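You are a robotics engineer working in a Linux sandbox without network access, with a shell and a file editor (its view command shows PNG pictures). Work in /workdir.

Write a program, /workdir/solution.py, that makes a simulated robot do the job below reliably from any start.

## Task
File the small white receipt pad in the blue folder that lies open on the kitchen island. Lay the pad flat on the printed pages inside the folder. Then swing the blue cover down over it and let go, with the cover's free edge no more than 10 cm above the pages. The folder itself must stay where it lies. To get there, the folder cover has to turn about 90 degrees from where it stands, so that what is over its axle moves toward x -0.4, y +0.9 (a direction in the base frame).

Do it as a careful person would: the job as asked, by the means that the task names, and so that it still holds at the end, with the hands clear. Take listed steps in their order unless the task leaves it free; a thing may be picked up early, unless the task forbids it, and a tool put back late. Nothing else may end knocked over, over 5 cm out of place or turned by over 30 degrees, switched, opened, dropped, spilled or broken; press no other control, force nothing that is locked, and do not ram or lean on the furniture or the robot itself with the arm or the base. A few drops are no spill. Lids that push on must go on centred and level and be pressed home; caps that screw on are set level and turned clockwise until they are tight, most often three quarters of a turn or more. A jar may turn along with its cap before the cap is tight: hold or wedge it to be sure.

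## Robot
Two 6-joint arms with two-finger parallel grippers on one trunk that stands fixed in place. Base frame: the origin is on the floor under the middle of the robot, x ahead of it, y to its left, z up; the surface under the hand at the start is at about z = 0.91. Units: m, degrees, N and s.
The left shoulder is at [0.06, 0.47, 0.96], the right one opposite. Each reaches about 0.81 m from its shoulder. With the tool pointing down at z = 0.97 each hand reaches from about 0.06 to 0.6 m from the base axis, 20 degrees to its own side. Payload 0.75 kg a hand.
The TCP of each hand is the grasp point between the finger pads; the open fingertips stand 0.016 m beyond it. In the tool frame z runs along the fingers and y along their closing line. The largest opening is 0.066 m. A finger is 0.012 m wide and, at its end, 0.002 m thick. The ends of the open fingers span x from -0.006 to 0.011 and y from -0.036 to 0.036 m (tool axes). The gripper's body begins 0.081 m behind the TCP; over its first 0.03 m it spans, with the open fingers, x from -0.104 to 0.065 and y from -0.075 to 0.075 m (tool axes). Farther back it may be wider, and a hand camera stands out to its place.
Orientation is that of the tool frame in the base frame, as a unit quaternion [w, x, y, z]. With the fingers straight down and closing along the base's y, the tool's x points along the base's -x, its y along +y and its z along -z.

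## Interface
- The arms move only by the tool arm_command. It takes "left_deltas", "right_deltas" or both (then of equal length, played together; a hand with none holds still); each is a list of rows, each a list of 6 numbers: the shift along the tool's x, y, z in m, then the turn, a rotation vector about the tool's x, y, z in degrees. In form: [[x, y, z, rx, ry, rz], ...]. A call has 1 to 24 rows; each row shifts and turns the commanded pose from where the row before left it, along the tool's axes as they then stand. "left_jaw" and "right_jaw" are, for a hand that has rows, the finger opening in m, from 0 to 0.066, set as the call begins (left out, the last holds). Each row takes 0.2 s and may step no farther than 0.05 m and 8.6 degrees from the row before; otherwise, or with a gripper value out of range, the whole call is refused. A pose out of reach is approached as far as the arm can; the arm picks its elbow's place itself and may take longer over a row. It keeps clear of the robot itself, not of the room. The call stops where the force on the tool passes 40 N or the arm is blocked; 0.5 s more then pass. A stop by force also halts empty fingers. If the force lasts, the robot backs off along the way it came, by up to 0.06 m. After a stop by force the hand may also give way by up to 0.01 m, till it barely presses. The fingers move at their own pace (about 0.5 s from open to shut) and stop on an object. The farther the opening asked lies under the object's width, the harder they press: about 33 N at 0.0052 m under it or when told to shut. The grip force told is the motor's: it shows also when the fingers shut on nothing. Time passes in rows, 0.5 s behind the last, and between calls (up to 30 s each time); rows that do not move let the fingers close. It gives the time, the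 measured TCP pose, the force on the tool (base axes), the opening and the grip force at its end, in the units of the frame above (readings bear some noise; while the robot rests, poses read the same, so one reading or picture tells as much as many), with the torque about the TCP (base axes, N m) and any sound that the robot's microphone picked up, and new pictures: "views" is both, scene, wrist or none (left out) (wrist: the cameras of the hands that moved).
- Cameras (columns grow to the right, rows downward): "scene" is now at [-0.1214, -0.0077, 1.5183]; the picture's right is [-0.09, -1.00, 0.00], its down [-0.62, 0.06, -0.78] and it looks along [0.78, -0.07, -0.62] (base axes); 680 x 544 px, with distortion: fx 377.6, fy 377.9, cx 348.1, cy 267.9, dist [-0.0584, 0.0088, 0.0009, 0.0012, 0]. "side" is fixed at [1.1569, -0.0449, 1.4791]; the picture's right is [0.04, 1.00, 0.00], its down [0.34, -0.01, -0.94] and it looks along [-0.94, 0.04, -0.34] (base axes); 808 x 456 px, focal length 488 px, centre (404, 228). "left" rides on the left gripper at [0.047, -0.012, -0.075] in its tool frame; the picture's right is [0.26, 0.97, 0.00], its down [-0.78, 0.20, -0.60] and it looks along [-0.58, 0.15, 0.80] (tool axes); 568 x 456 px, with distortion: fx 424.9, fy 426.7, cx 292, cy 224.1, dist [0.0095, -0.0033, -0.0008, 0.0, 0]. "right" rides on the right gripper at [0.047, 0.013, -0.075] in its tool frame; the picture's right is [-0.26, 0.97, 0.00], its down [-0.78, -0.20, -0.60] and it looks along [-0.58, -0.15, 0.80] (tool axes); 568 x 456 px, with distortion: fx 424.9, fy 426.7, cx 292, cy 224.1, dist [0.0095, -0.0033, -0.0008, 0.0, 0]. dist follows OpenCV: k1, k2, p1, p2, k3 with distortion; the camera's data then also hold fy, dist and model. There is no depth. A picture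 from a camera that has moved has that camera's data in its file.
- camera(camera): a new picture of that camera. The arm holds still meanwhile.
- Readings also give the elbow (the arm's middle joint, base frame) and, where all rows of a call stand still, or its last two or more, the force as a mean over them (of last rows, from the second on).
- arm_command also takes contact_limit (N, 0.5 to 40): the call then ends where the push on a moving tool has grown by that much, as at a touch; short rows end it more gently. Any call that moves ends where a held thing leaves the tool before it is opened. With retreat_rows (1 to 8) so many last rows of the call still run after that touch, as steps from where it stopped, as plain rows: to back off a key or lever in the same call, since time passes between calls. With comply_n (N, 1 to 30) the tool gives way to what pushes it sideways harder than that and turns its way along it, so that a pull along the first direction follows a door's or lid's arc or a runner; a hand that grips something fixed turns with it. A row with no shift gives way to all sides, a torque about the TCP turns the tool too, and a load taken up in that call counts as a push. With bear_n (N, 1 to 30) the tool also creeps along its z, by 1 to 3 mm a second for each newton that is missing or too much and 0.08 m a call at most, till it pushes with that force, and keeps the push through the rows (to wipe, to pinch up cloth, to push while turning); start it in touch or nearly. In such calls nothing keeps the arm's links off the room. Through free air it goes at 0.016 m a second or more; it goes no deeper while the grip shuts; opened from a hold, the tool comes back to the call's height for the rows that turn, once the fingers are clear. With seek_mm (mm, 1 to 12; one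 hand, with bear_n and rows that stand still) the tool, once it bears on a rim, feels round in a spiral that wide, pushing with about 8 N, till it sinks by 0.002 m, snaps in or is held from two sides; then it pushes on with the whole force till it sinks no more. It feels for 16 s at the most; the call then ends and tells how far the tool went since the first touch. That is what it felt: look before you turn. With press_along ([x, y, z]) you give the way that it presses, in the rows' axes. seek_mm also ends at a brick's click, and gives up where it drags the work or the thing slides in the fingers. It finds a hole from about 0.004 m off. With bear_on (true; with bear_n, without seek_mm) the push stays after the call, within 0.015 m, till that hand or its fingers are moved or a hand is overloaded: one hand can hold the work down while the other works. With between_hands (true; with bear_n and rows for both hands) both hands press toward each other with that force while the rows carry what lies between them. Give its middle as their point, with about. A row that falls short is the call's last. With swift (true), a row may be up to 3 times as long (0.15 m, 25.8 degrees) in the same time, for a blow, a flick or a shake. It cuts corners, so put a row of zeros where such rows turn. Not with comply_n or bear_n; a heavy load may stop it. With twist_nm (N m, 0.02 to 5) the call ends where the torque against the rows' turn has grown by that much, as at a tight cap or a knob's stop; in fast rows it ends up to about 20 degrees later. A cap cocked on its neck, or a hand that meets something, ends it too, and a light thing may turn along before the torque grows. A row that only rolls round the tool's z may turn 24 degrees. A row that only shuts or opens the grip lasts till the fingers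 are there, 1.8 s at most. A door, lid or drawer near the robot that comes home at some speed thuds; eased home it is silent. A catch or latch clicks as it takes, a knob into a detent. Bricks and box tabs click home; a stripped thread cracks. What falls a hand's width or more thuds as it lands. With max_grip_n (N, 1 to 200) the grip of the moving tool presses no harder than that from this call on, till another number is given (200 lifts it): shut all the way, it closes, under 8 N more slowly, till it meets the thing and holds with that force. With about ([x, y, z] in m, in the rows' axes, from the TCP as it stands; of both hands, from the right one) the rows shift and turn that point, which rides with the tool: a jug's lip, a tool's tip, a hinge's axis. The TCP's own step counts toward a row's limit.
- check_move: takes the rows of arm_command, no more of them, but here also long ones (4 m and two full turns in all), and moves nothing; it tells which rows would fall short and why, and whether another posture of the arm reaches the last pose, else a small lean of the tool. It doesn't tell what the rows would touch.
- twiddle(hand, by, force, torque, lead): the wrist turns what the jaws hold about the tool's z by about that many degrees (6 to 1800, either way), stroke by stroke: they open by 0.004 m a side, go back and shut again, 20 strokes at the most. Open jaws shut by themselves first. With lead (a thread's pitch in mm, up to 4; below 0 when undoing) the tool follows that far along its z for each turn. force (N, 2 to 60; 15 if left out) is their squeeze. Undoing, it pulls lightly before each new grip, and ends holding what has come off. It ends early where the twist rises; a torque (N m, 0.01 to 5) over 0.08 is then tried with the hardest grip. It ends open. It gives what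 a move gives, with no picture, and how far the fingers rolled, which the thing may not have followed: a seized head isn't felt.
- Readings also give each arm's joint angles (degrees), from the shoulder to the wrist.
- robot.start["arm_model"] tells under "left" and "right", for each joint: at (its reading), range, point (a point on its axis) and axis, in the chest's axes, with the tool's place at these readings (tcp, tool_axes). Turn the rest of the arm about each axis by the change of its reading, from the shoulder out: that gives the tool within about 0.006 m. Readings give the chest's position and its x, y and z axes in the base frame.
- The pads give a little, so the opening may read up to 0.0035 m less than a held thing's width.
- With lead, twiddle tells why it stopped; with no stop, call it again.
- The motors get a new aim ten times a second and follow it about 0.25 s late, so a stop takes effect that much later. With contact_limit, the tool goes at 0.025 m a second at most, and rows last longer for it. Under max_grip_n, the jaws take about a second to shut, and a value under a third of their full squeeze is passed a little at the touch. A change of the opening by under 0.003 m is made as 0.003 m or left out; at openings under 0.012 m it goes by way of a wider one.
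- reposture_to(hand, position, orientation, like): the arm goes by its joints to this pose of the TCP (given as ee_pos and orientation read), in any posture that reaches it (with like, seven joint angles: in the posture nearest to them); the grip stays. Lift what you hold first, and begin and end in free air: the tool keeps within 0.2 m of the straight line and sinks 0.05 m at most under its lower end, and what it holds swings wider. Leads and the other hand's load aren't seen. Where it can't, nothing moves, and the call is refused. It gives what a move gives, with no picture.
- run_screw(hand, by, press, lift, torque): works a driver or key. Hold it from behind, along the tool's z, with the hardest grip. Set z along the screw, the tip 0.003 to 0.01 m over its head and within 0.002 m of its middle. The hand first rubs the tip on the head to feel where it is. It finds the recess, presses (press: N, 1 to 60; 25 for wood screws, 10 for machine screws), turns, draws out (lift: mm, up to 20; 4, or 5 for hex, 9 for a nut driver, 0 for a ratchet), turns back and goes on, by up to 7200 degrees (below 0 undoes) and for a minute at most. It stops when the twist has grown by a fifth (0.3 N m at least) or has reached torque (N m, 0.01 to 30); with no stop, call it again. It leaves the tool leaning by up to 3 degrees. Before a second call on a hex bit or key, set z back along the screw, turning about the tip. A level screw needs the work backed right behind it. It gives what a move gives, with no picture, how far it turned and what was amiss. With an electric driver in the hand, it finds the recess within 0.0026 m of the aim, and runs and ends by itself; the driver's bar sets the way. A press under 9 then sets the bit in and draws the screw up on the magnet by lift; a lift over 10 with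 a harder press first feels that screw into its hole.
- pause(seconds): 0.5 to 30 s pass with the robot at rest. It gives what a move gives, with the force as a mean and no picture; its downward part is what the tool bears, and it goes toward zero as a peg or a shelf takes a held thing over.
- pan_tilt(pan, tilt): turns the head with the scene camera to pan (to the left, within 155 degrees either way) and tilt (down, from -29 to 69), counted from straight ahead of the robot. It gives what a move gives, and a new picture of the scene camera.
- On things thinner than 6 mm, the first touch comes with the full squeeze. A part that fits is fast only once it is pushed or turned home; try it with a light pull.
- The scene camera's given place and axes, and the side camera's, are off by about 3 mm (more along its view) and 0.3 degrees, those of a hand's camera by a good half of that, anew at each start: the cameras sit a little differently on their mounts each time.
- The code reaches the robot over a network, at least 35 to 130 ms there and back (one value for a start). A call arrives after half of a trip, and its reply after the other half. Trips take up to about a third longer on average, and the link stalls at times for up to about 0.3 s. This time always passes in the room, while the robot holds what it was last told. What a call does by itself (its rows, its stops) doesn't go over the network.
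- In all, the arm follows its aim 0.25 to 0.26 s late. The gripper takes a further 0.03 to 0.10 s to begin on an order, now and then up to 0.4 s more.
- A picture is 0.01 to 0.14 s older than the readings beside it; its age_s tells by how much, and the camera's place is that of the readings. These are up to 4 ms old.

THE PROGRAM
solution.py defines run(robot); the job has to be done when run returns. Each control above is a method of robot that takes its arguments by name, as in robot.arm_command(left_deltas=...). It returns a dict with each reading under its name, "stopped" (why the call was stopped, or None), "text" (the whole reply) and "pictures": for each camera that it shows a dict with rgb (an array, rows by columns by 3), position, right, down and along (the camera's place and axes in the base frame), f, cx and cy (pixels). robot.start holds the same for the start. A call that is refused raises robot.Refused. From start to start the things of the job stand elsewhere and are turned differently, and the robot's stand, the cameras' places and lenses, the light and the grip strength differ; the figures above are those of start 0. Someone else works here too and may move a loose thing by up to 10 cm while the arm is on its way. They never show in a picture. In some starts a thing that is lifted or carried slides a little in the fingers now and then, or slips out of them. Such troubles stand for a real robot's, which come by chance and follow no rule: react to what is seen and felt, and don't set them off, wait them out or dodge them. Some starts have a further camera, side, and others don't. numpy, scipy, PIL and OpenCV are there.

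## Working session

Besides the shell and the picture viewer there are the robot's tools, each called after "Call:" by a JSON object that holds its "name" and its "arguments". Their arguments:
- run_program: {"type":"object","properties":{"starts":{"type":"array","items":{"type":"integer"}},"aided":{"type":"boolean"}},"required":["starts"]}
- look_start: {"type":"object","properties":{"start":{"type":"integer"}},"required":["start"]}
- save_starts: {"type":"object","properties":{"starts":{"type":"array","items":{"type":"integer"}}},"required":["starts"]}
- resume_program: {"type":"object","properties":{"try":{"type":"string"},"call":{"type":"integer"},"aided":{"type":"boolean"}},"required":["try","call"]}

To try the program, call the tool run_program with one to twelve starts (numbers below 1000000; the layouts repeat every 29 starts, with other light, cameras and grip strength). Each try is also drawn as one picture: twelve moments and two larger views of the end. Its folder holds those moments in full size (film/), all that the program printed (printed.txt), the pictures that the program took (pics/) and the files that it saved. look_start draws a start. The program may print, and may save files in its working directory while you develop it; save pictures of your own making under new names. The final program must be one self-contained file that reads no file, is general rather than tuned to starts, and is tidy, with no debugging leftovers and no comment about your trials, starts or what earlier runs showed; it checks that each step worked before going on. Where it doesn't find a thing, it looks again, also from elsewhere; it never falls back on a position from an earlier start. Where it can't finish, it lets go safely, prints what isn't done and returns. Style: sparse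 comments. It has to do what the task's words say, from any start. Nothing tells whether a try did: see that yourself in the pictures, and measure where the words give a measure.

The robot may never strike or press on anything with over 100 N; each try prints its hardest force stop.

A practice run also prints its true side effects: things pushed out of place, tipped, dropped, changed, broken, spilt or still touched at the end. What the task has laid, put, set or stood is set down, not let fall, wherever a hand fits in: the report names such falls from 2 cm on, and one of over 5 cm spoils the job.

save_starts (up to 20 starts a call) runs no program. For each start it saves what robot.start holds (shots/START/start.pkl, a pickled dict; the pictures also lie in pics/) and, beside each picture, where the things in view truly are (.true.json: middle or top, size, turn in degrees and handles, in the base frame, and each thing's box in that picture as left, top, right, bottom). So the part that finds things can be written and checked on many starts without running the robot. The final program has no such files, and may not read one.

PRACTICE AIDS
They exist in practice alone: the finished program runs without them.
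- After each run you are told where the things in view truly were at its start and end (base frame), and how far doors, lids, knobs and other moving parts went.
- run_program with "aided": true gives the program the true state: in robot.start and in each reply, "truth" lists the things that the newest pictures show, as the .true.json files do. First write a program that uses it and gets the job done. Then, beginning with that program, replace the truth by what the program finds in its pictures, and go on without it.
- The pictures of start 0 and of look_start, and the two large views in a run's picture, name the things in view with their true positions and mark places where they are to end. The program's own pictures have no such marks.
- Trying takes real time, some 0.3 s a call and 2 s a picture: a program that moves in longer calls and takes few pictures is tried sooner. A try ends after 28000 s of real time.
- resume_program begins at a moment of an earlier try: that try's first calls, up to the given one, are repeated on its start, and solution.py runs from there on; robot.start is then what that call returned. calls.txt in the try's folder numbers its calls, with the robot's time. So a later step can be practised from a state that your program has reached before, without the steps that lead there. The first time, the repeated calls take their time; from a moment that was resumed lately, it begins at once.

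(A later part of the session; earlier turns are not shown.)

View /workdir/runs/043_start2909/film.png

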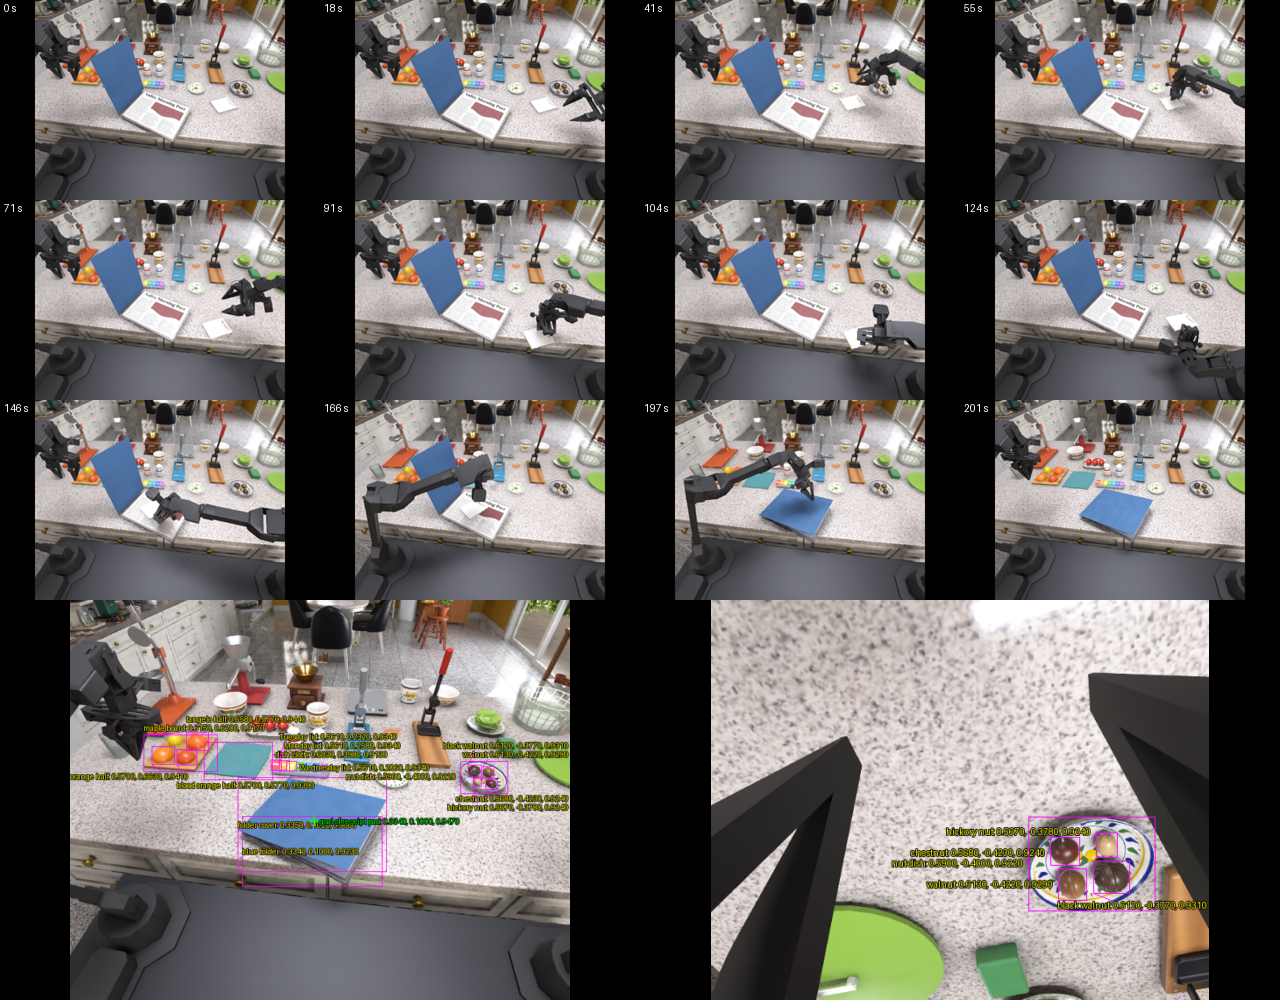

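```bash
cd /workdir && sed -n 420,830p solution.py
```

```text
def tip_at(point, axes, tip=TIP * Z):
    return Pose(point - axes @ tip, axes)


class Arm:
    """One arm. Joint vectors hold waist, upper arm's rise, elbow, forearm roll, wrist pitch and spin."""

    def __init__(self, robot, name):
        self.robot, self.name, self.reply = robot, name, robot.start
        model = robot.start['arm_model'][name]
        points = np.array([*model['point'], model['tcp']]) + robot.start['chest position']
        self.shoulder = points[1]
        self.lengths = norm(np.diff(points[[1, 3, 5, 7]], axis=0))
        self.aim = self.reading()
        self.home = self.goal = self.joints_for(self.aim)
        self.trend = np.zeros(6)
        travel = np.delete(np.array(model['range']) - np.array(model['at'])[:, None], 2, 0) * DEG
        travel[1] = -travel[1, ::-1]
        self.limits = self.home[:, None] + travel + [4 * DEG, -4 * DEG]
        # The wrist stays bent one way, clear of its singular straight posture.
        self.limits[4, 0] = 14 * DEG
        camera = View(robot.start['pictures'][name]).pose
        self.mount = Pose(self.aim.local(camera.p), self.aim.R.T @ camera.R)
        self.jaw = WIDE
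        self.offsets = np.zeros(12)
        self.sightings = []

    def reading(self):
        w, x, y, z = self.reply[f'{self.name}_orientation']
        return Pose(np.array(self.reply[f'{self.name}_ee_pos']), Rotation.from_quat([x, y, z, w]).as_matrix())

    @property
    def joints(self):
        return self.joints_for(self.reading())

    @property
    def pose(self):
        return self.forward(self.joints)

    @property
    def reach(self):
        return norm((self.pose.p - self.shoulder)[:2])

    @property
    def gap(self):
        return self.reply[f'{self.name}_finger_gap']

    def chain(self, q):
        """Elbow, wrist and tool pose as the motors read them."""
        upper = turn(Z, q[..., 0]) @ turn(Y, -q[..., 1])
        fore = upper @ turn(Y, q[..., 2])
        tool = fore @ turn(X, q[..., 3]) @ turn(Y, q[..., 4]) @ turn(X, q[..., 5]) @ TOOL_AXES
        elbow = self.shoulder + upper[..., 0] * self.lengths[0]
        wrist = elbow + fore[..., 0] * self.lengths[1]
        return elbow, wrist, Pose(wrist + tool[..., 2] * self.lengths[2], tool)

    def joints_for(self, read):
        a, b, c = self.lengths
        reach = read.p - read.R[..., 2] * c - self.shoulder
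        span = norm(reach)
        waist = np.arctan2(reach[..., 1], reach[..., 0])
        elbow = np.arccos(np.clip((span ** 2 - a * a - b * b) / (2 * a * b), -1, 1))
        rise = np.arcsin(reach[..., 2] / span) + np.arctan2(b * np.sin(elbow), a + b * np.cos(elbow))
        m = np.swapaxes(turn(Z, waist) @ turn(Y, elbow - rise), -1, -2) @ read.R @ TOOL_AXES.T
        return np.stack([waist, rise, elbow, np.arctan2(m[..., 1, 0], -m[..., 2, 0]),
                         np.arccos(np.clip(m[..., 0, 0], -1, 1)), np.arctan2(m[..., 0, 1], m[..., 0, 2])], -1)

    def forward(self, q):
        return self.chain(q + self.offsets[:6])[2].shifted(self.offsets[6:9])

    def solve(self, pose):
        return self.joints_for(pose.shifted(-self.offsets[6:9])) - self.offsets[:6]

    def allows(self, q):
        return ((q > self.limits[:, 0]) & (q < self.limits[:, 1])).all(-1) & (q[..., 2] > 22 * DEG)

    def camera(self, q):
        tool = self.forward(q)
        return Pose(tool.p + tool.R @ (self.mount.p + self.offsets[9:]), tool.R @ self.mount.R)

    def spheres(self, q, jaw, load=()):
        """Centres and radii: fingertips first, the upper arm's three last."""
        finger = FINGER + [0, jaw / 2, 0, 0]
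        local = np.vstack([np.stack([finger, finger * [1, -1, 1, 1]], 1).reshape(-1, 4), HAND, *load])
        elbow, wrist, tool = self.chain(q + self.offsets[:6])
        links = [wrist + share * (elbow - wrist) for share in np.linspace(0.12, 1, 8)]
        links += [elbow + share * (self.shoulder - elbow) for share in (0.1, 0.35, 0.6)]
        centres = np.concatenate([tool.place(local[:, :3]), np.stack(links, -2)], -2)
        return centres + self.offsets[6:9], np.concatenate([local[:, 3], [0.04] * 3, [0.03] * 5, [0.05] * 3])

    def learn(self, camera):
        """Fit joint, base and camera offsets to all true camera poses so far; old ones count less."""
        self.sightings.append((self.joints, *camera))
        q, places, axes = (np.array(column) for column in zip(*self.sightings))
        weight = np.maximum(0.7 ** np.arange(len(q)), 0.4)[::-1, None]
        spread = np.array([1.2 * DEG] * 3 + [4 * DEG] * 3 + [0.007, 0.007, 0.003] + [0.002] * 3)

        def misfit(offsets):
            self.offsets = offsets
            model = self.camera(q)
            errors = np.hstack([(model.p - places) / 0.0015, rotvec(model.R @ np.swapaxes(axes, 1, 2)) / 0.006])
            return np.concatenate([(weight * errors).ravel(), offsets / spread])

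        self.offsets = least_squares(misfit, self.offsets, loss='soft_l1', f_scale=2, x_scale=spread).x

    def send(self, rows, **options):
        self.reply = self.robot.arm_command(**{f'{self.name}_deltas': np.asarray(rows).tolist()}, **options)
        read = self.reading()
        astray = norm(read.p - self.aim.p) > 0.05 or norm(rotvec(read.R.T @ self.aim.R)) > 9 * DEG
        if self.reply['stopped'] or astray:
            self.aim, self.goal, self.trend = read, self.joints, np.zeros(6)
        return not (self.reply['stopped'] or astray)

    def lead(self, path, pressing):
        """The path with the joints' friction fed forward; the shoulder's grows as it lifts a longer reach."""
        trends = [self.trend]
        for step in np.diff(path, axis=0):
            trends.append(self.trend if pressing else np.clip(trends[-1] + step / (0.15 * DEG), -1, 1))
        self.trend, trends = trends[-1], np.array(trends)
        reach = norm((self.chain(path)[2].p - self.shoulder)[:, :2])
        friction = np.tile([0.12, 0, 0.5, 0, 0, 0], (len(path), 1))
        friction[:, 1] = np.where(trends[:, 1] > 0, 0.1 + 2.8 * reach, np.maximum(0.9 - 1.5 * reach, 0))
        return path + trends * friction * DEG

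    def follow(self, path, speed=0.16, pressing=False):
        """Move through these joint vectors. False if the arm was stopped."""
        path = densify(np.vstack([self.goal, path]), DEG)
        for slower in (1, 2, 3):
            if self.play(path, speed / slower, pressing):
                return True
            # At a long reach, the joints' friction alone can read as a force that stops the arm.
            if 'force' not in str(self.reply['stopped']) or self.reach < 0.5:
                break
            path = path[norm((path - self.goal) * LEVERS).argmin():]
        return False

    def play(self, path, speed, pressing):
        """Send the path as rows that ease in and out."""
        path = densify(np.vstack([self.goal, path]), 0.2 * DEG)
        self.goal = path[-1]
        path = self.lead(path, pressing)
        poses = self.chain(path)[2]
        cost = np.max([norm(np.diff(poses.p, axis=0)) / (0.2 * speed),
                       norm(rotvec(np.swapaxes(poses.R[:-1], 1, 2) @ poses.R[1:])) / min(7.5 * DEG, 1.5 * speed),
                       abs(np.diff(path, axis=0)).max(1) / (9 * DEG)], 0)
        clock = np.append(0, np.cumsum(cost + 1e-9))
        count = int(np.ceil(clock[-1])) + 2
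        pace = np.minimum(np.minimum(np.arange(1, count + 1), np.arange(count, 0, -1)), 3)
        ticks = np.cumsum(pace) / pace.sum() * clock[-1]
        poses = self.chain(np.column_stack([np.interp(ticks, clock, joint) for joint in path.T]))[2]
        for call in np.array_split(np.arange(count), -(-count // 24)):
            rows = []
            for pose in map(poses.at, call):
                rows.append([*self.aim.local(pose.p), *rotvec(self.aim.R.T @ pose.R) / DEG])
                self.aim = pose
            if not self.send(rows):
                return False
        return True

    def line(self, *poses, **options):
        """Move the tool straight from one pose to the next."""
        stops = [self.forward(self.goal), *poses]
        path = np.vstack([self.solve(a.toward(b, np.linspace(0, 1, 13))) for a, b in zip(stops, stops[1:])])
        if abs(np.diff(path, axis=0)).max() > 60 * DEG:
            raise Failure(f'the {self.name} arm cannot move straight there')
        return self.follow(path, **options)

    def approach(self, pose, speed, shares=(0.45, 0.8, 1)):
        """Move straight to pose in stages, each making up for the lag of the soft joints."""
        start = self.pose
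        for share in shares:
            lag = self.forward(self.goal).p - self.pose.p
            if not self.line(start.toward(pose, share).shifted(lag), speed=speed):
                return False
        return True

    def touch_down(self, depth):
        """Lower the tool in small steps until it no longer follows, and so presses; a long arm is softer."""
        step, held_up = 0.002, 0.0
        enough = 0.0025 * max(1, self.reach / 0.42) ** 2
        for _ in range(round(depth / step)):
            height = self.pose.p[2]
            if not self.line(self.forward(self.goal).shifted(-step * Z), speed=0.02):
                return False
            missing = step - (height - self.pose.p[2])
            held_up = held_up + missing if missing > step / 2 else 0.0
            if held_up > enough:
                return True
        return False

    def set_jaw(self, opening):
        if opening != self.jaw:
            self.jaw = opening
            self.send(np.zeros((3, 6)), **{f'{self.name}_jaw': opening})


def densify(path, step):
    parts = [np.linspace(a, b, int(abs(b - a).max() / step) + 1, endpoint=False) for a, b in zip(path, path[1:])]
    return np.vstack([*parts, path[-1]])


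# ---------------------------------------------------------------- planning

class Hold(NamedTuple):
    """How the pad sits in the jaws: the hand's roll, the pad's yaw from the fingers, its middle past the TCP."""
    roll: float
    skew: float
    middle: float

    @property
    def near(self):
        """From the pad's middle to where the fingers cross its outline."""
        return 0.5 / max(abs(np.cos(self.skew)) / PAD[0], abs(np.sin(self.skew)) / PAD[1])

    @property
    def far(self):
        """From the pad's middle to its foremost corner."""
        return (abs(np.cos(self.skew)) * PAD[0] + abs(np.sin(self.skew)) * PAD[1]) / 2

    def spheres(self):
        ahead, aside, _ = turn(Z, self.skew) @ outline(rectangle(PAD - 0.012), 4).T
        return np.column_stack([aside * np.sign(self.roll), 0 * aside, ahead + self.middle, 0 * aside + 0.012])


class Room:
    """What the arms must keep clear of, and the choice of poses and ways among it."""

    def __init__(self, arms, edge, folder, angle):
        self.arms, self.edge, self.folder, self.angle = arms, edge, folder, angle
        self.random = np.random.default_rng(0)

    def boxes(self, angle):
        def behind(depth, height):
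            return self.edge.p + self.edge.R @ [depth + 1, 0, height - 1], self.edge.R, [2, 4, 2]
        stand = ([-0.08, 0, 0.435], np.eye(3), [0.54, 1.24, 0.8])
        mast = ([-0.17, 0, 1.2], np.eye(3), [0.14, 0.16, 0.8])
        # The depth of the island is taken as full of things, taller toward the back.
        return [behind(0, 0), behind(0.31, 0.05), behind(0.42, 0.1), behind(0.5, 0.36), stand, mast,
                (*self.folder.shifted(-Z * FOLDER[2] / 2), FOLDER), (*cover_pose(self.folder, angle), COVER)]

    def clearance(self, arm, q, jaw, load=(), touching=0, angle=None):
        """The least gap around the arm for each joint vector, -1 if out of reach; touching spheres are left out."""
        gaps, allowed = np.full(len(q), -1.0), arm.allows(q)
        if not allowed.any():
            return gaps
        centres, radii = arm.spheres(q[allowed], jaw, load)
        near = np.min([box_distance(centres, *box) for box in self.boxes(self.angle if angle is None else angle)], 0)
        for other in self.arms:
            base = box_distance(centres[:, :-3], other.shoulder - 0.05 * Z, np.eye(3), [0.04, 0.04, 0.1]) - 0.05
            near[:, :-3] = np.minimum(near[:, :-3], base)
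            if other is not arm:
                elbow, wrist, tool = other.chain(other.joints)
                for point, radius in ((elbow, 0.08), (wrist, 0.08), ((wrist + tool.p) / 2, 0.12)):
                    near = np.minimum(near, norm(centres - point) - radius)
        gaps[allowed] = (near - radii)[:, touching:].min(1)
        return gaps

    def choose(self, arm, stages, cost, least=0.006, ample=0.03):
        """The best of many candidate motions as (cost, index), or (inf, None).

        A stage is a stack with one pose for each candidate, and its options for clearance.
        """
        cost, best = np.array(cost, float), (np.inf, None)
        for alive in np.array_split(np.argsort(cost), len(cost) // 1000 + 1):
            last = None
            for poses, options in stages:
                if not len(alive := alive[cost[alive] < best[0]]):
                    break
                q = arm.solve(poses.at(alive))
                gaps = self.clearance(arm, q, **options)
                swing = abs(q - (arm.joints if last is None else arm.solve(last.at(alive)))).max(1)
                slack = np.minimum(q - arm.limits[:, 0], arm.limits[:, 1] - q).min(1)
                strain = np.clip(1 - slack / 0.3, 0, 1) + np.clip(2 - q[:, 2] / (22 * DEG), 0, 1)
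                cost[alive] += 0.15 * swing + (3 * np.clip(1 - gaps / ample, 0, 1) + 0.7 * strain) / len(stages)
                alive, last = alive[(gaps > least) & ((swing < 60 * DEG) | (last is None))], poses
            best = min([best, *zip(cost[alive], alive)], key=first)
        return best

    def route(self, arm, goal, load=()):
        """A short clear joint path from where the arm is. A load stays over the island where it can."""
        start = np.clip(arm.goal, arm.limits[:, 0] + 1e-3, arm.limits[:, 1] - 1e-3)
        start[2] = max(start[2], 22.1 * DEG)
        ends = np.array([start, goal])
        end_gaps = self.clearance(arm, ends, arm.jaw, load)
        bounds = np.clip([ends.min(0) - 0.9, ends.max(0) + 0.9], *arm.limits.T)

        def is_clear(q):
            eased = end_gaps - 0.004 + 0.03 * norm(q[:, None] - ends)
            ahead = self.edge.local(arm.forward(q).place(0.035 * Z[None]))[:, 0, 0]
            return (self.clearance(arm, q, arm.jaw, load) > np.minimum(margin, eased.min(1))) & (ahead > inward)

        demands = [(0.035, 0.02), (0.025, 0.02)] * len(load) + [(gap, -1) for gap in (0.035, 0.025, 0.015, 0.008)]
        for margin, inward in demands:
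            if is_clear(densify(ends, 2 * DEG)).all():
                return ends
            path = connect(ends, self.random.uniform(*bounds, (700, 6)), is_clear)
            if path is not None:
                return shorten(path, self.random, is_clear)
        raise Failure(f'no clear way for the {arm.name} arm')

    def plan_look(self, arm, target, above=None, heading=None):
        """A tool pose from which the hand camera looks down on target."""
        yaw, pitch, spin, distance = lattice(np.arange(0, 360, 15) * DEG, np.array([52, 65, 78, 89]) * DEG,
                                             np.arange(0, 360, 20) * DEG, [0.22, 0.26, 0.31]).T
        camera = hand_axes(yaw, pitch, spin)
        places = target - camera[..., 2] * distance[:, None]
        poses = tip_at(places, camera @ arm.mount.R.T, arm.mount.p)
        sight = target + np.linspace(0, 1, 12)[:, None, None] * (places - target)
        cost = np.cos(pitch) + 5 * abs(distance - 0.26)
        cost += 20 * (box_distance(sight, *cover_pose(self.folder, self.angle), COVER).min(0) < 0.03)
        if above is not None:
            cost += 60 * abs(above.local(places)[:, 0])
        if heading is not None:
            cost += poses.R[..., 0] @ heading
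        cost, best = self.choose(arm, [(poses, dict(jaw=WIDE))], cost, least=0.025, ample=0.05)
        return cost, None if best is None else poses.at(best)

    def plan_slide(self, arm, points):
        """Tool poses that take the shut fingertips through these points; the first and last hover."""
        yaw, pitch, spin = lattice(np.arange(0, 360, 10) * DEG, np.array([88, 75, 62, 55]) * DEG,
                                   np.arange(0, 360, 30) * DEG).T
        axes = hand_axes(yaw, pitch, spin)
        poses = [tip_at(point, axes) for point in (points[0] + 0.04 * Z, *points, points[-1] + 0.04 * Z)]
        stages = [(pose, dict(jaw=0.0, touching=TIPS)) for pose in poses]
        cost, best = self.choose(arm, stages, 3 * np.cos(pitch))
        return cost, None if best is None else [pose.at(best) for pose in poses]

    def plan_grasp(self, arm, pad, roll):
        """Tool poses above, before and on the overhanging pad, then lifting it."""
        yaw, pitch = lattice(np.array([0, -10, 10, -20, 20]) * DEG, np.array([8, 14, 20]) * DEG).T
        ahead = self.edge.R @ turn(Z, yaw) @ X
        near = np.array([Hold(roll, pad.yaw - self.edge.yaw - one, 0).near for one in yaw])
        # The lower fingertip stops just short of the island's face.
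        middle = TIP + np.maximum((self.edge.local(pad.p)[0] + 0.005) / np.cos(yaw), near - GRIP_DEPTH)
        grip = Pose(pad.p - ahead * middle[:, None] + np.outer(0.04 * pitch - PAD[2] / 2, Z),
                    self.edge.R @ hand_axes(yaw, pitch, roll))
        before = grip.shifted(-0.06 * ahead)
        poses = [before.shifted(0.11 * Z), before, grip]
        poses += [grip.shifted(up * Z + on * ahead) for up, on in ((0.012, 0.004), (0.035, 0.03), (0.065, 0.04))]
        stages = [(pose, dict(jaw=GRASP_JAW if k < 3 else PAD[2], touching=TIPS)) for k, pose in enumerate(poses)]
        cost, best = self.choose(arm, stages, 2 * pitch + abs(yaw))
        return cost, None if best is None else [pose.at(best) for pose in poses]

    def plan_lay(self, arm, hold):
        """Tool poses that rest the pad's far end on the pages and draw the lower finger from under it.

        The finger turns on edge first, since the pad would cling to its rubber face.
        """
        offsets = np.arange(-0.075, 0.076, 0.015)
        u, v, yaw, pitch, steeper, twist = lattice(offsets, offsets, *(np.array(angles) * DEG for angles in (
            range(-30, 131, 10), [28, 33, 40], [6, 13, 20], [-78, 78]))).T
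        yaw = -yaw * np.sign(arm.shoulder[1])
        middle = self.folder.place(np.column_stack([u, v, 0 * u]))
        ahead = turn(Z, yaw) @ X
        rest = tip_at(middle + ahead * hold.far + 0.009 * Z, hand_axes(yaw, pitch, hold.roll),
                      (hold.middle + hold.far) * Z)
        poses = [rest.shifted(0.03 * Z - 0.015 * ahead), rest]
        for back, height, share in ((-0.02, 0.016, 0.5), (-0.014, 0.014, 1), (0.022, 0.014, 1), (0.04, 0.06, 1)):
            poses.append(tip_at(middle - ahead * (hold.near + back) + height * Z,
                                hand_axes(yaw, pitch + steeper, hold.roll + share * twist),
                                TIP * Z - np.sign(hold.roll) * WIDE / 2 * Y))
        stages = [(poses[0], dict(jaw=PAD[2], load=[hold.spheres()]))]
        stages += [(pose, dict(jaw=WIDE, touching=TIPS)) for pose in poses[1:]]
        overhang = self.overhang(Pose(middle, turn(Z, yaw + hold.skew)))
        cost = 15 * np.hypot(u, v) + 40 * np.maximum(overhang + 0.02, 0) + pitch
        cost += 2.5 * abs(pitch + steeper - 50 * DEG)
        cost, best = self.choose(arm, stages, cost, least=0.008)
        return cost, None if best is None else [pose.at(best) for pose in poses]

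    def beside_folder(self, places):
        """Distance from the folder as seen from above."""
        return box_distance(places, *self.folder, FOLDER + Z)

    def touches_folder(self, pad):
        return self.beside_folder(pad.place(PAD_RIM)).min() < 0

    def overhang(self, pad):
        """How far the pad's corners stand out over the pages, less a strip where they would prop the cover up."""
        corners = self.folder.local(pad.place(rectangle(PAD))) - 0.025 * X
        return (abs(corners) - FOLDER / 2 + 0.025 * X)[..., :2].max((-1, -2))

    def resting_angle(self, pad):
        """The angle at which the cover meets the pad."""
        return np.arctan2(PAD[2], (self.folder.local(pad.place(rectangle(PAD))) - HINGE)[:, 0].min())

    def plan_shut(self, arm, end, hooking):
        """Tool poses in which the shut fingers push the cover down to the angle end.

        Their tips point into its outer face or, when hooking, they lie across its side edge.
        """
        angles = np.linspace(self.angle + 11 * DEG, end, 12)
        covers = cover_pose(self.folder, angles)
        options = [dict(jaw=0.0, touching=FINGERS if hooking else TIPS, angle=angle) for angle in angles]
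        axes = Rotation.random(8000, self.random).as_matrix()
        spots, starts, ends = [], [], []
        for spot in lattice(COVER[0] / 2 - np.array([0.03, 0.08, 0.14]), [-0.09, -0.045, 0, 0.045, 0.09], [0.006]):
            usable = []
            for k in (0, -1):
                facing = axes[axes[..., 2] @ covers.R[k, :, 2] < (0.5 if hooking else -0.15)]
                q = arm.solve(tip_at(covers.p[k] + covers.R[k] @ spot, facing))
                picked = np.flatnonzero(arm.allows(q))[:300]
                picked = picked[self.clearance(arm, q[picked], **options[k]) > 0.012]
                usable.append((q[picked], facing[picked]))
            (q_start, start), (q_end, finish) = usable
            pairs = self.random.permutation(np.argwhere(norm(q_start[:, None] - q_end) < 110 * DEG))[:150]
            spots.append(np.tile(spot, (len(pairs), 1)))
            starts.append(start[pairs[:, 0]])
            ends.append(finish[pairs[:, 1]])
        spots, start, finish = np.vstack(spots), np.vstack(starts), np.vstack(ends)
```

```bash
cd /workdir && sed -n 830,1229p solution.py
```

```text
        spots, start, finish = np.vstack(spots), np.vstack(starts), np.vstack(ends)
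        if not len(spots):
            return np.inf, None
        swing = rotvec(finish @ np.swapaxes(start, 1, 2))
        poses = [tip_at(covers.at(k).place(spots), turn(swing, share) @ start)
                 for k, share in enumerate(np.linspace(0, 1, len(angles)))]
        slant = np.mean([1 + pose.R[..., 2] @ normal for pose, normal in zip(poses, covers.R[..., 2])], 0)
        cost = 8 * (COVER[0] / 2 - spots[:, 0]) + 6 * abs(spots[:, 1]) + slant
        stages = [(poses[0], dict(jaw=0.0)), *zip(poses, options)]
        cost, best = self.choose(arm, stages, cost, least=0.008)
        return cost, None if best is None else [pose.at(best) for pose in poses]


def connect(ends, samples, is_clear):
    """Grow a tree from each end toward the samples until the trees meet. The path between the ends, or None."""
    trees = [[[end]] for end in ends]
    for count, target in enumerate(samples):
        for tree in trees[::1 if count % 2 else -1]:
            branch = tree[norm(([branch[-1] for branch in tree] - target) * LEVERS).argmin()]
            way = densify([branch[-1], target], 2 * DEG)
            blocked = np.flatnonzero(~is_clear(way))
            if len(blocked) and blocked[0] < 3:
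                break
            target = way[2 * blocked[0] // 3] if len(blocked) else target
            tree.append([*branch, target])
        else:
            if not len(blocked):
                return np.array(trees[0][-1] + trees[1][-1][-2::-1])
    return None


def shorten(path, random, is_clear):
    """Straighten random stretches of the path, in all joints or only in some."""
    path = densify(path, 2 * DEG)
    for _ in range(250):
        a, b = np.sort(np.clip(random.integers(-5, len(path) + 5, 2), 0, len(path) - 1))
        straight = random.random(6) < random.choice([0.3, 1])
        stretch = np.where(straight, np.linspace(path[a], path[b], b - a + 1), path[a:b + 1])
        if is_clear(stretch).all():
            path[a:b + 1] = stretch
    return path


# --------------------------------------------------------------------- job

def same_place(pad, other):
    return norm(pad.p - other.p) < 0.009 and abs(wrap(pad.yaw - other.yaw, np.pi)) < 6 * DEG


class Job:
    def __init__(self, robot):
        self.robot = robot
        self.left, self.right = self.arms = Arm(robot, 'left'), Arm(robot, 'right')
        self.reference = self.scene_view(robot.start)
        self.room = self.carrier = self.grasp = None
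        self.pending = ['lay the pad on the pages', 'shut the cover']

    def run(self):
        self.survey()
        pad = self.file_pad()
        self.pending.pop(0)
        self.shut_cover(pad)
        self.pending.pop(0)

    # Looking

    def scene_view(self, reply=None):
        view = View((reply or self.robot.camera(camera='scene'))['pictures']['scene'])
        for arm in self.arms:
            view.hide(*arm.spheres(arm.joints, arm.jaw))
        return view

    def hand_view(self, arm):
        """The hand camera's picture with its true pose; the arm learns from it where it can."""
        arm.reply = self.robot.pause(seconds=0.5)
        view = View(self.robot.camera(camera=arm.name)['pictures'][arm.name])
        view.pose = arm.camera(arm.joints)
        centres, radii = arm.spheres(arm.joints, arm.gap)
        view.hide(centres[:2 * len(FINGER)], radii - 0.012)
        if locate_camera(view, self.reference, lambda places: self.on_top(places, 0.03, 0.03)):
            arm.learn(view.pose)
        return view

    def on_top(self, places, from_edge, from_folder):
        """Which places are over the island's top, beside the folder."""
        return (self.room.edge.local(places)[..., 0] > from_edge) & (self.room.beside_folder(places) > from_folder)

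    def look_at(self, arms, target, **wishes):
        plans = [(*self.room.plan_look(arm, target, **wishes), arm) for arm in arms]
        _, pose, arm = min(plans, key=first)
        if pose is None:
            return None
        self.move(arm, pose)
        arm.set_jaw(WIDE)
        return self.hand_view(arm)

    def calibrate(self, arm):
        """Let an arm that has not yet been used learn its offsets."""
        if not arm.sightings:
            self.hand_view(arm)
            self.look_at([arm], self.edge_spot(0.45, 0.14), heading=Y)

    def survey(self):
        for head in (None, (0, 48), (25, 40), (-25, 40)):
            if head:
                self.reference = self.scene_view(self.robot.pan_tilt(pan=head[0], tilt=head[1]))
            found = find_folder(self.reference)
            edge = found and find_edge(self.reference, found[0])
            if edge:
                self.room = Room(self.arms, edge, *found)
                self.hand_view(self.right)
                if self.measure_edge():
                    return
                self.park(self.right)
        raise Failure('the folder or the edge of the island was not found')

    def edge_spot(self, y, inward, z=TOP):
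        edge = self.room.edge
        along = (np.asarray(y) - edge.p[1]) / edge.R[1, 1]
        return edge.p + np.multiply.outer(along, edge.R[:, 1]) + inward * edge.R[:, 0] + (z - TOP) * Z

    def measure_edge(self):
        """From the front, top and slab's face can look alike; from above, the outline is plain."""
        edge, earlier = self.room.edge, []
        for y, inward, heading in ((-0.45, 0.02, Y), (-0.3, 0.04, -Y), (-0.55, 0.01, X), (-0.38, 0.03, -X),
                                   (-0.6, 0.05, -Y), (-0.5, 0.0, Y)):
            # Lamps mirrored in the top move with the camera; the outline does not.
            view = self.look_at([self.right], self.edge_spot(y, inward + 0.01),
                                above=edge.shifted(inward * edge.R[:, 0]), heading=heading)
            offsets = edge_offsets(view, edge, self.room.folder) if view and self.right.sightings else []
            agreed = [(one + other) / 2 for one, other in product(offsets, earlier) if abs(one - other) < 0.0035]
            if agreed:
                self.room.edge = edge.shifted(max(agreed) * edge.R[:, 0])
                return True
            earlier.extend(offsets)
        return False

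    def pad_fit(self, view, middle, half_x, half_y):
        """Cabinet fronts and overexposed pages are as blank as the pad, so they don't count beside it."""
        def patterned(places):
            on_pages = places + (view.pose.p - places) * (PAGES - middle[2]) / (view.pose.p[2] - middle[2])
            return self.on_top(places, -0.005, -1) & ((self.room.beside_folder(on_pages) > 0) | (middle[2] > PAGES))
        return PadFit(view, middle, half_x, half_y, patterned)

    def pad_in(self, view):
        """The pad's top face, on the island or, once it has been carried, on the pages; or None."""
        top = self.pad_fit(view, self.edge_spot(-0.15, 0.17, TOP + PAD[2]), 0.2, 0.6)
        score, pad = top.best(self.on_top(top.grid, -0.005, 0.0))
        if self.grasp:
            # An overexposed corner of the pages can pass for the pad, so a find there must be clearly better.
            pages = self.pad_fit(view, self.room.folder.p + PAD[2] * Z, 0.19, 0.19)
            found = pages.best(self.room.beside_folder(pages.grid) < 0)
            if found[0] > score + 0.12:
                score, pad = found
        return pad if score > PAD_SEEN else None

    def pad_has_moved(self, pad):
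        """Only told for a pad that lies flat on the top, where its height is known."""
        if self.room.touches_folder(pad):
            return False
        view = self.scene_view()
        fit = self.pad_fit(view, pad.p, 0.12, 0.12)
        score, found = fit.best()
        there = fit.nearby([*pad.p[:2], pad.yaw], 0.003)[0]
        return not same_place(found, pad) and score > there + 0.12

    def update_folder(self, view=None):
        """True if the folder or its cover is no longer where it was."""
        change = folder_change(view or self.scene_view(), self.room.folder, self.room.angle)
        if change:
            self.room.folder, self.room.angle = change
        return bool(change)

    def locate_pad(self, expected=None):
        """Look from one place after another until two pictures agree on the pad."""
        view = self.scene_view()
        self.update_folder(view)
        pad = self.pad_in(view)
        sightings = [pad] if pad else []
        spots = [*self.edge_spot([-0.3, -0.15, -0.45], 0.14), self.room.folder.p, *self.edge_spot([-0.3, -0.6], 0.26)]
        spots = spots if expected is None else [expected, *spots]
        for heading in (None, Y, -Y, X, -X, Y, -Y, X):
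            if not (pad or spots):
                break
            view = self.look_at(self.arms, pad.p if pad else spots.pop(0), heading=heading)
            pad = view and self.pad_in(view)
            if pad and not sightings:
                sightings = list(filter(None, [self.pad_in(self.scene_view())]))
            if pad and any(same_place(pad, other) for other in sightings):
                return pad
            sightings += [pad] if pad else []
        raise Failure('the receipt pad was not found')

    # Moving

    def move(self, arm, goal, load=(), speed=0.16):
        if isinstance(goal, Pose):
            goal = arm.solve(goal)
        for _ in range(2):
            if arm.follow(self.room.route(arm, goal, load), speed):
                return True
            if len(load) and not self.holds_pad():
                return False
        raise Failure(f'the {arm.name} arm is blocked')

    def park(self, *arms):
        for arm in arms:
            if abs(arm.joints - arm.home).max() > 5 * DEG:
                self.move(arm, arm.home)

    def make_way(self, arm):
        self.park(*(other for other in self.arms if other is not arm))

    def holds_pad(self):
        return 0.002 < self.carrier.gap < 0.016

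    def slide(self, pad, press_at, shifts):
        """Press the pad with shut fingertips and draw it through these shifts. False if no hand reaches it."""
        points = [press_at, *(press_at + shift for shift in shifts)]
        _, poses, arm = min(((*self.room.plan_slide(arm, points), arm) for arm in self.arms), key=first)
        if poses is None:
            return False
        above, touch, *stops, _ = poses
        self.calibrate(arm)
        self.move(arm, above)
        arm.set_jaw(0.0)
        arm.approach(touch.shifted(0.008 * Z), 0.05, (0.6, 1))
        if not self.pad_has_moved(pad) and arm.touch_down(press_at[2] - TOP + 0.016):
            stops = [pose.shifted((arm.forward(arm.goal).p - pose.p) * Z) for pose in stops]
            if arm.line(*stops, speed=0.05, pressing=True):
                lag = (stops[-1].p - arm.pose.p) * [1, 1, 0]
                arm.line(stops[-1].shifted(0.8 * lag), speed=0.02, pressing=True)
        arm.line(arm.pose.shifted(0.015 * Z), speed=0.04)
        arm.line(arm.pose.shifted(0.035 * Z))
        return True

    def grasp_spot(self, pad):
        """The arm that is to carry the pad, the pad's pose at the best place along the edge, and the hand's roll."""
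        room, options = self.room, []
        for arm in (self.right, self.left):
            self.make_way(arm)
            for roll in ROLLS:
                laying = room.plan_lay(arm, Hold(roll, pad.yaw - room.edge.yaw, TIP + BALANCE + 0.005))[0]
                for y in (pad.p[1], *np.arange(-0.62, 0.02, 0.025)):
                    spot = Pose(self.edge_spot(y, BALANCE, TOP + PAD[2]), pad.R)
                    rim = spot.place(PAD_RIM)
                    if room.beside_folder(np.vstack([rim, rim + 0.05 * room.edge.R[:, 0]])).min() > 0.03:
                        cost = laying + room.plan_grasp(arm, spot, roll)[0] + 2 * abs(y - pad.p[1])
                        options.append((cost + 0.2 * (y != pad.p[1]), (arm, spot, roll)))
            cost, choice = min(options, key=first, default=(np.inf, None))
            if cost < AWKWARD:
                break
        if np.isinf(cost):
            raise Failure('no hand can take the pad at the edge and reach the pages')
        return choice

    def slide_to_edge(self, pad, spot):
        """A long slide ends well on the top; only a short, straight one goes out over the edge."""
        inward, along = self.room.edge.R.T[:2]
        shift = (spot.p - pad.p) * [1, 1, 0]
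        if self.room.touches_folder(pad):
            low_end = np.append((pad.p - 0.03 * along)[:2], PAGES + PAD[2])
            return self.slide(pad, low_end, [-0.07 * along])
        if norm(shift) < 0.07 and abs(shift @ along) < 0.02:
            # Part of a very short stroke is lost in the give of the joints.
            gain = np.interp(norm(shift), [0.006, 0.014], [1.8, 1.0])
            return self.slide(pad, pad.p + 0.02 * inward, [gain * shift])
        shift = shift + 0.05 * inward
        gaps = self.room.beside_folder(pad.place(PAD_RIM) + np.linspace(0, 1, 15)[:, None, None] * shift).min(1)
        aside = along * min(shift @ along, gaps.min() - 0.03)
        shifts = [shift] if gaps.min() >= min(gaps[0], 0.02) else [aside, shift]
        return any(self.slide(pad, pad.p + depth * inward, shifts) for depth in (0.01, -0.03))

    def slide_inward(self, pad):
        """Draw a pad that lies on the rim of the pages toward their middle."""
        shifts = np.linspace(0.3, 1, 8)[:, None] * (self.room.folder.p - pad.p) * [1, 1, 0]
        shift = shifts[np.maximum(self.room.overhang(pad.shifted(shifts)), -0.025).argmin()]
        return self.slide(pad, pad.p + 0.03 * shift / norm(shift), [shift])

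    def take(self, pad, roll, poses):
        """Take the overhanging pad by its faces and lift it. None if it is not in the jaws then."""
        arm = self.carrier
        above, before, grip, *lifting = poses
        self.move(arm, above)
        arm.set_jaw(GRASP_JAW)
        self.hand_view(arm)
        if arm.approach(before, 0.08) and not self.pad_has_moved(pad) and arm.approach(grip, 0.04):
            arm.set_jaw(0.0)
            if self.holds_pad():
                hold = Hold(roll, pad.yaw - np.arctan2(grip.R[1, 2], grip.R[0, 2]), norm((pad.p - grip.p)[:2]))
                self.grasp = hold, poses
                arm.line(*lifting, speed=0.05)
                return hold if self.holds_pad() else None
            arm.set_jaw(GRASP_JAW)
        arm.line(before, above, speed=0.08)
        return None

    def lay(self, hold):
        arm = self.carrier
        self.update_folder()
        poses = self.room.plan_lay(arm, hold)[1]
        if poses is None:
            raise Failure('the pages are out of reach')
        above, rest, turning, low, out, away = poses
        if not (self.move(arm, above, [hold.spheres()], speed=0.1) and self.holds_pad()):
            return
        arm.approach(rest, 0.03)
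        for opening in (0.02, 0.035, 0.05, WIDE):
            arm.set_jaw(opening)
        arm.approach(turning, 0.04, (0.5, 1))
        arm.approach(low, 0.04, (0.5, 1))
        arm.approach(out, 0.04, (0.5, 1))
        arm.line(away, speed=0.08)

    def file_pad(self):
        room, expected, nudges = self.room, None, 0
        for _ in range(20):
            pad = self.locate_pad(expected)
            if room.beside_folder(pad.p) < -0.005:
                if room.overhang(pad) > -0.005 and nudges < 4 and self.slide_inward(pad):
                    nudges += 1
                    continue
                if room.overhang(pad) < 0.02:
                    return pad
            self.carrier, spot, roll = self.grasp_spot(pad)
            self.calibrate(self.carrier)
            expected = spot.p
            poses = room.plan_grasp(self.carrier, pad, roll)[1]
            if norm(spot.p - pad.p) > 0.006 or poses is None:
                if not self.slide_to_edge(pad, spot):
                    raise Failure('no hand can reach the pad')
            elif hold := self.take(pad, roll, poses):
                self.lay(hold)
                expected = room.folder.p
                self.park(self.carrier)
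        raise Failure('the pad did not come to lie on the pages')

    def plan_push(self, end):
        """The better arm for the cover. An awkward swing is split in two, and a far cover is first hooked nearer."""
        swings = [(end, False, 0.0)]
        if self.room.angle > 65 * DEG:
            swings.append((45 * DEG, False, 1.2))
        if self.room.angle > 45 * DEG:
            swings.append((max(self.room.angle - 30 * DEG, 30 * DEG), True, AWKWARD))
        plans = []
        for arm, (angle, hooking, penalty) in product(self.arms, swings):
            cost, poses = self.room.plan_shut(arm, angle, hooking)
            plans.append((cost + penalty, poses, arm))
        _, poses, arm = min(plans, key=first)
        if poses is None:
            raise Failure('no hand can reach the back of the cover')
        return arm, poses

    def shut_cover(self, pad):
        room = self.room
        end = room.resting_angle(pad) + 3 * DEG
        for _ in range(8):
            self.park(*self.arms)
            self.update_folder()
            if room.angle < COVER_SHUT:
                return
            if room.angle < 25 * DEG:
                end = max(end - 3 * DEG, 2 * DEG)
            arm, poses = self.plan_push(end)
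            if not arm.sightings:
                self.calibrate(arm)
                arm, poses = self.plan_push(end)
            self.make_way(arm)
            arm.set_jaw(0.0)
            self.move(arm, poses[0])
            if not self.update_folder():
                arm.line(*poses[1:], speed=0.07)
                reached = np.argmin([norm(pose.p - arm.pose.p) for pose in poses])
                arm.line(*poses[max(reached - 2, 0):reached + 1][::-1], speed=0.1)
                self.update_folder()
        raise Failure('the cover does not stay down')

    def let_go(self):
        """Put a pad that is still held back where it was taken, and draw both hands back."""
        with suppress(Failure, self.robot.Refused):
            if self.grasp and self.holds_pad():
                hold, (above, before, grip, *lifting) = self.grasp
                self.move(self.carrier, lifting[-1], [hold.spheres()], speed=0.1)
                self.carrier.line(*lifting[::-1], grip, speed=0.04)
                self.carrier.set_jaw(GRASP_JAW)
                self.carrier.line(before, above, speed=0.08)
            if self.room:
                self.park(*self.arms)


def run(robot):
    job = Job(robot)
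    try:
        job.run()
    except (Failure, robot.Refused) as reason:
        job.let_go()
        print(f'Not done: {" and ".join(job.pending)} ({reason}).')
    else:
        print(f'Done: the pad is filed, and the free edge of the cover is '
              f'{100 * COVER[0] * np.sin(job.room.angle):.0f} cm above the pages.')
```

```bash
cd /workdir && cp solution.py dev/keep_043_final.py && md5sum solution.py
```

```text
9656a88cb06fd386431a4ee0f9bf8323  solution.py
```

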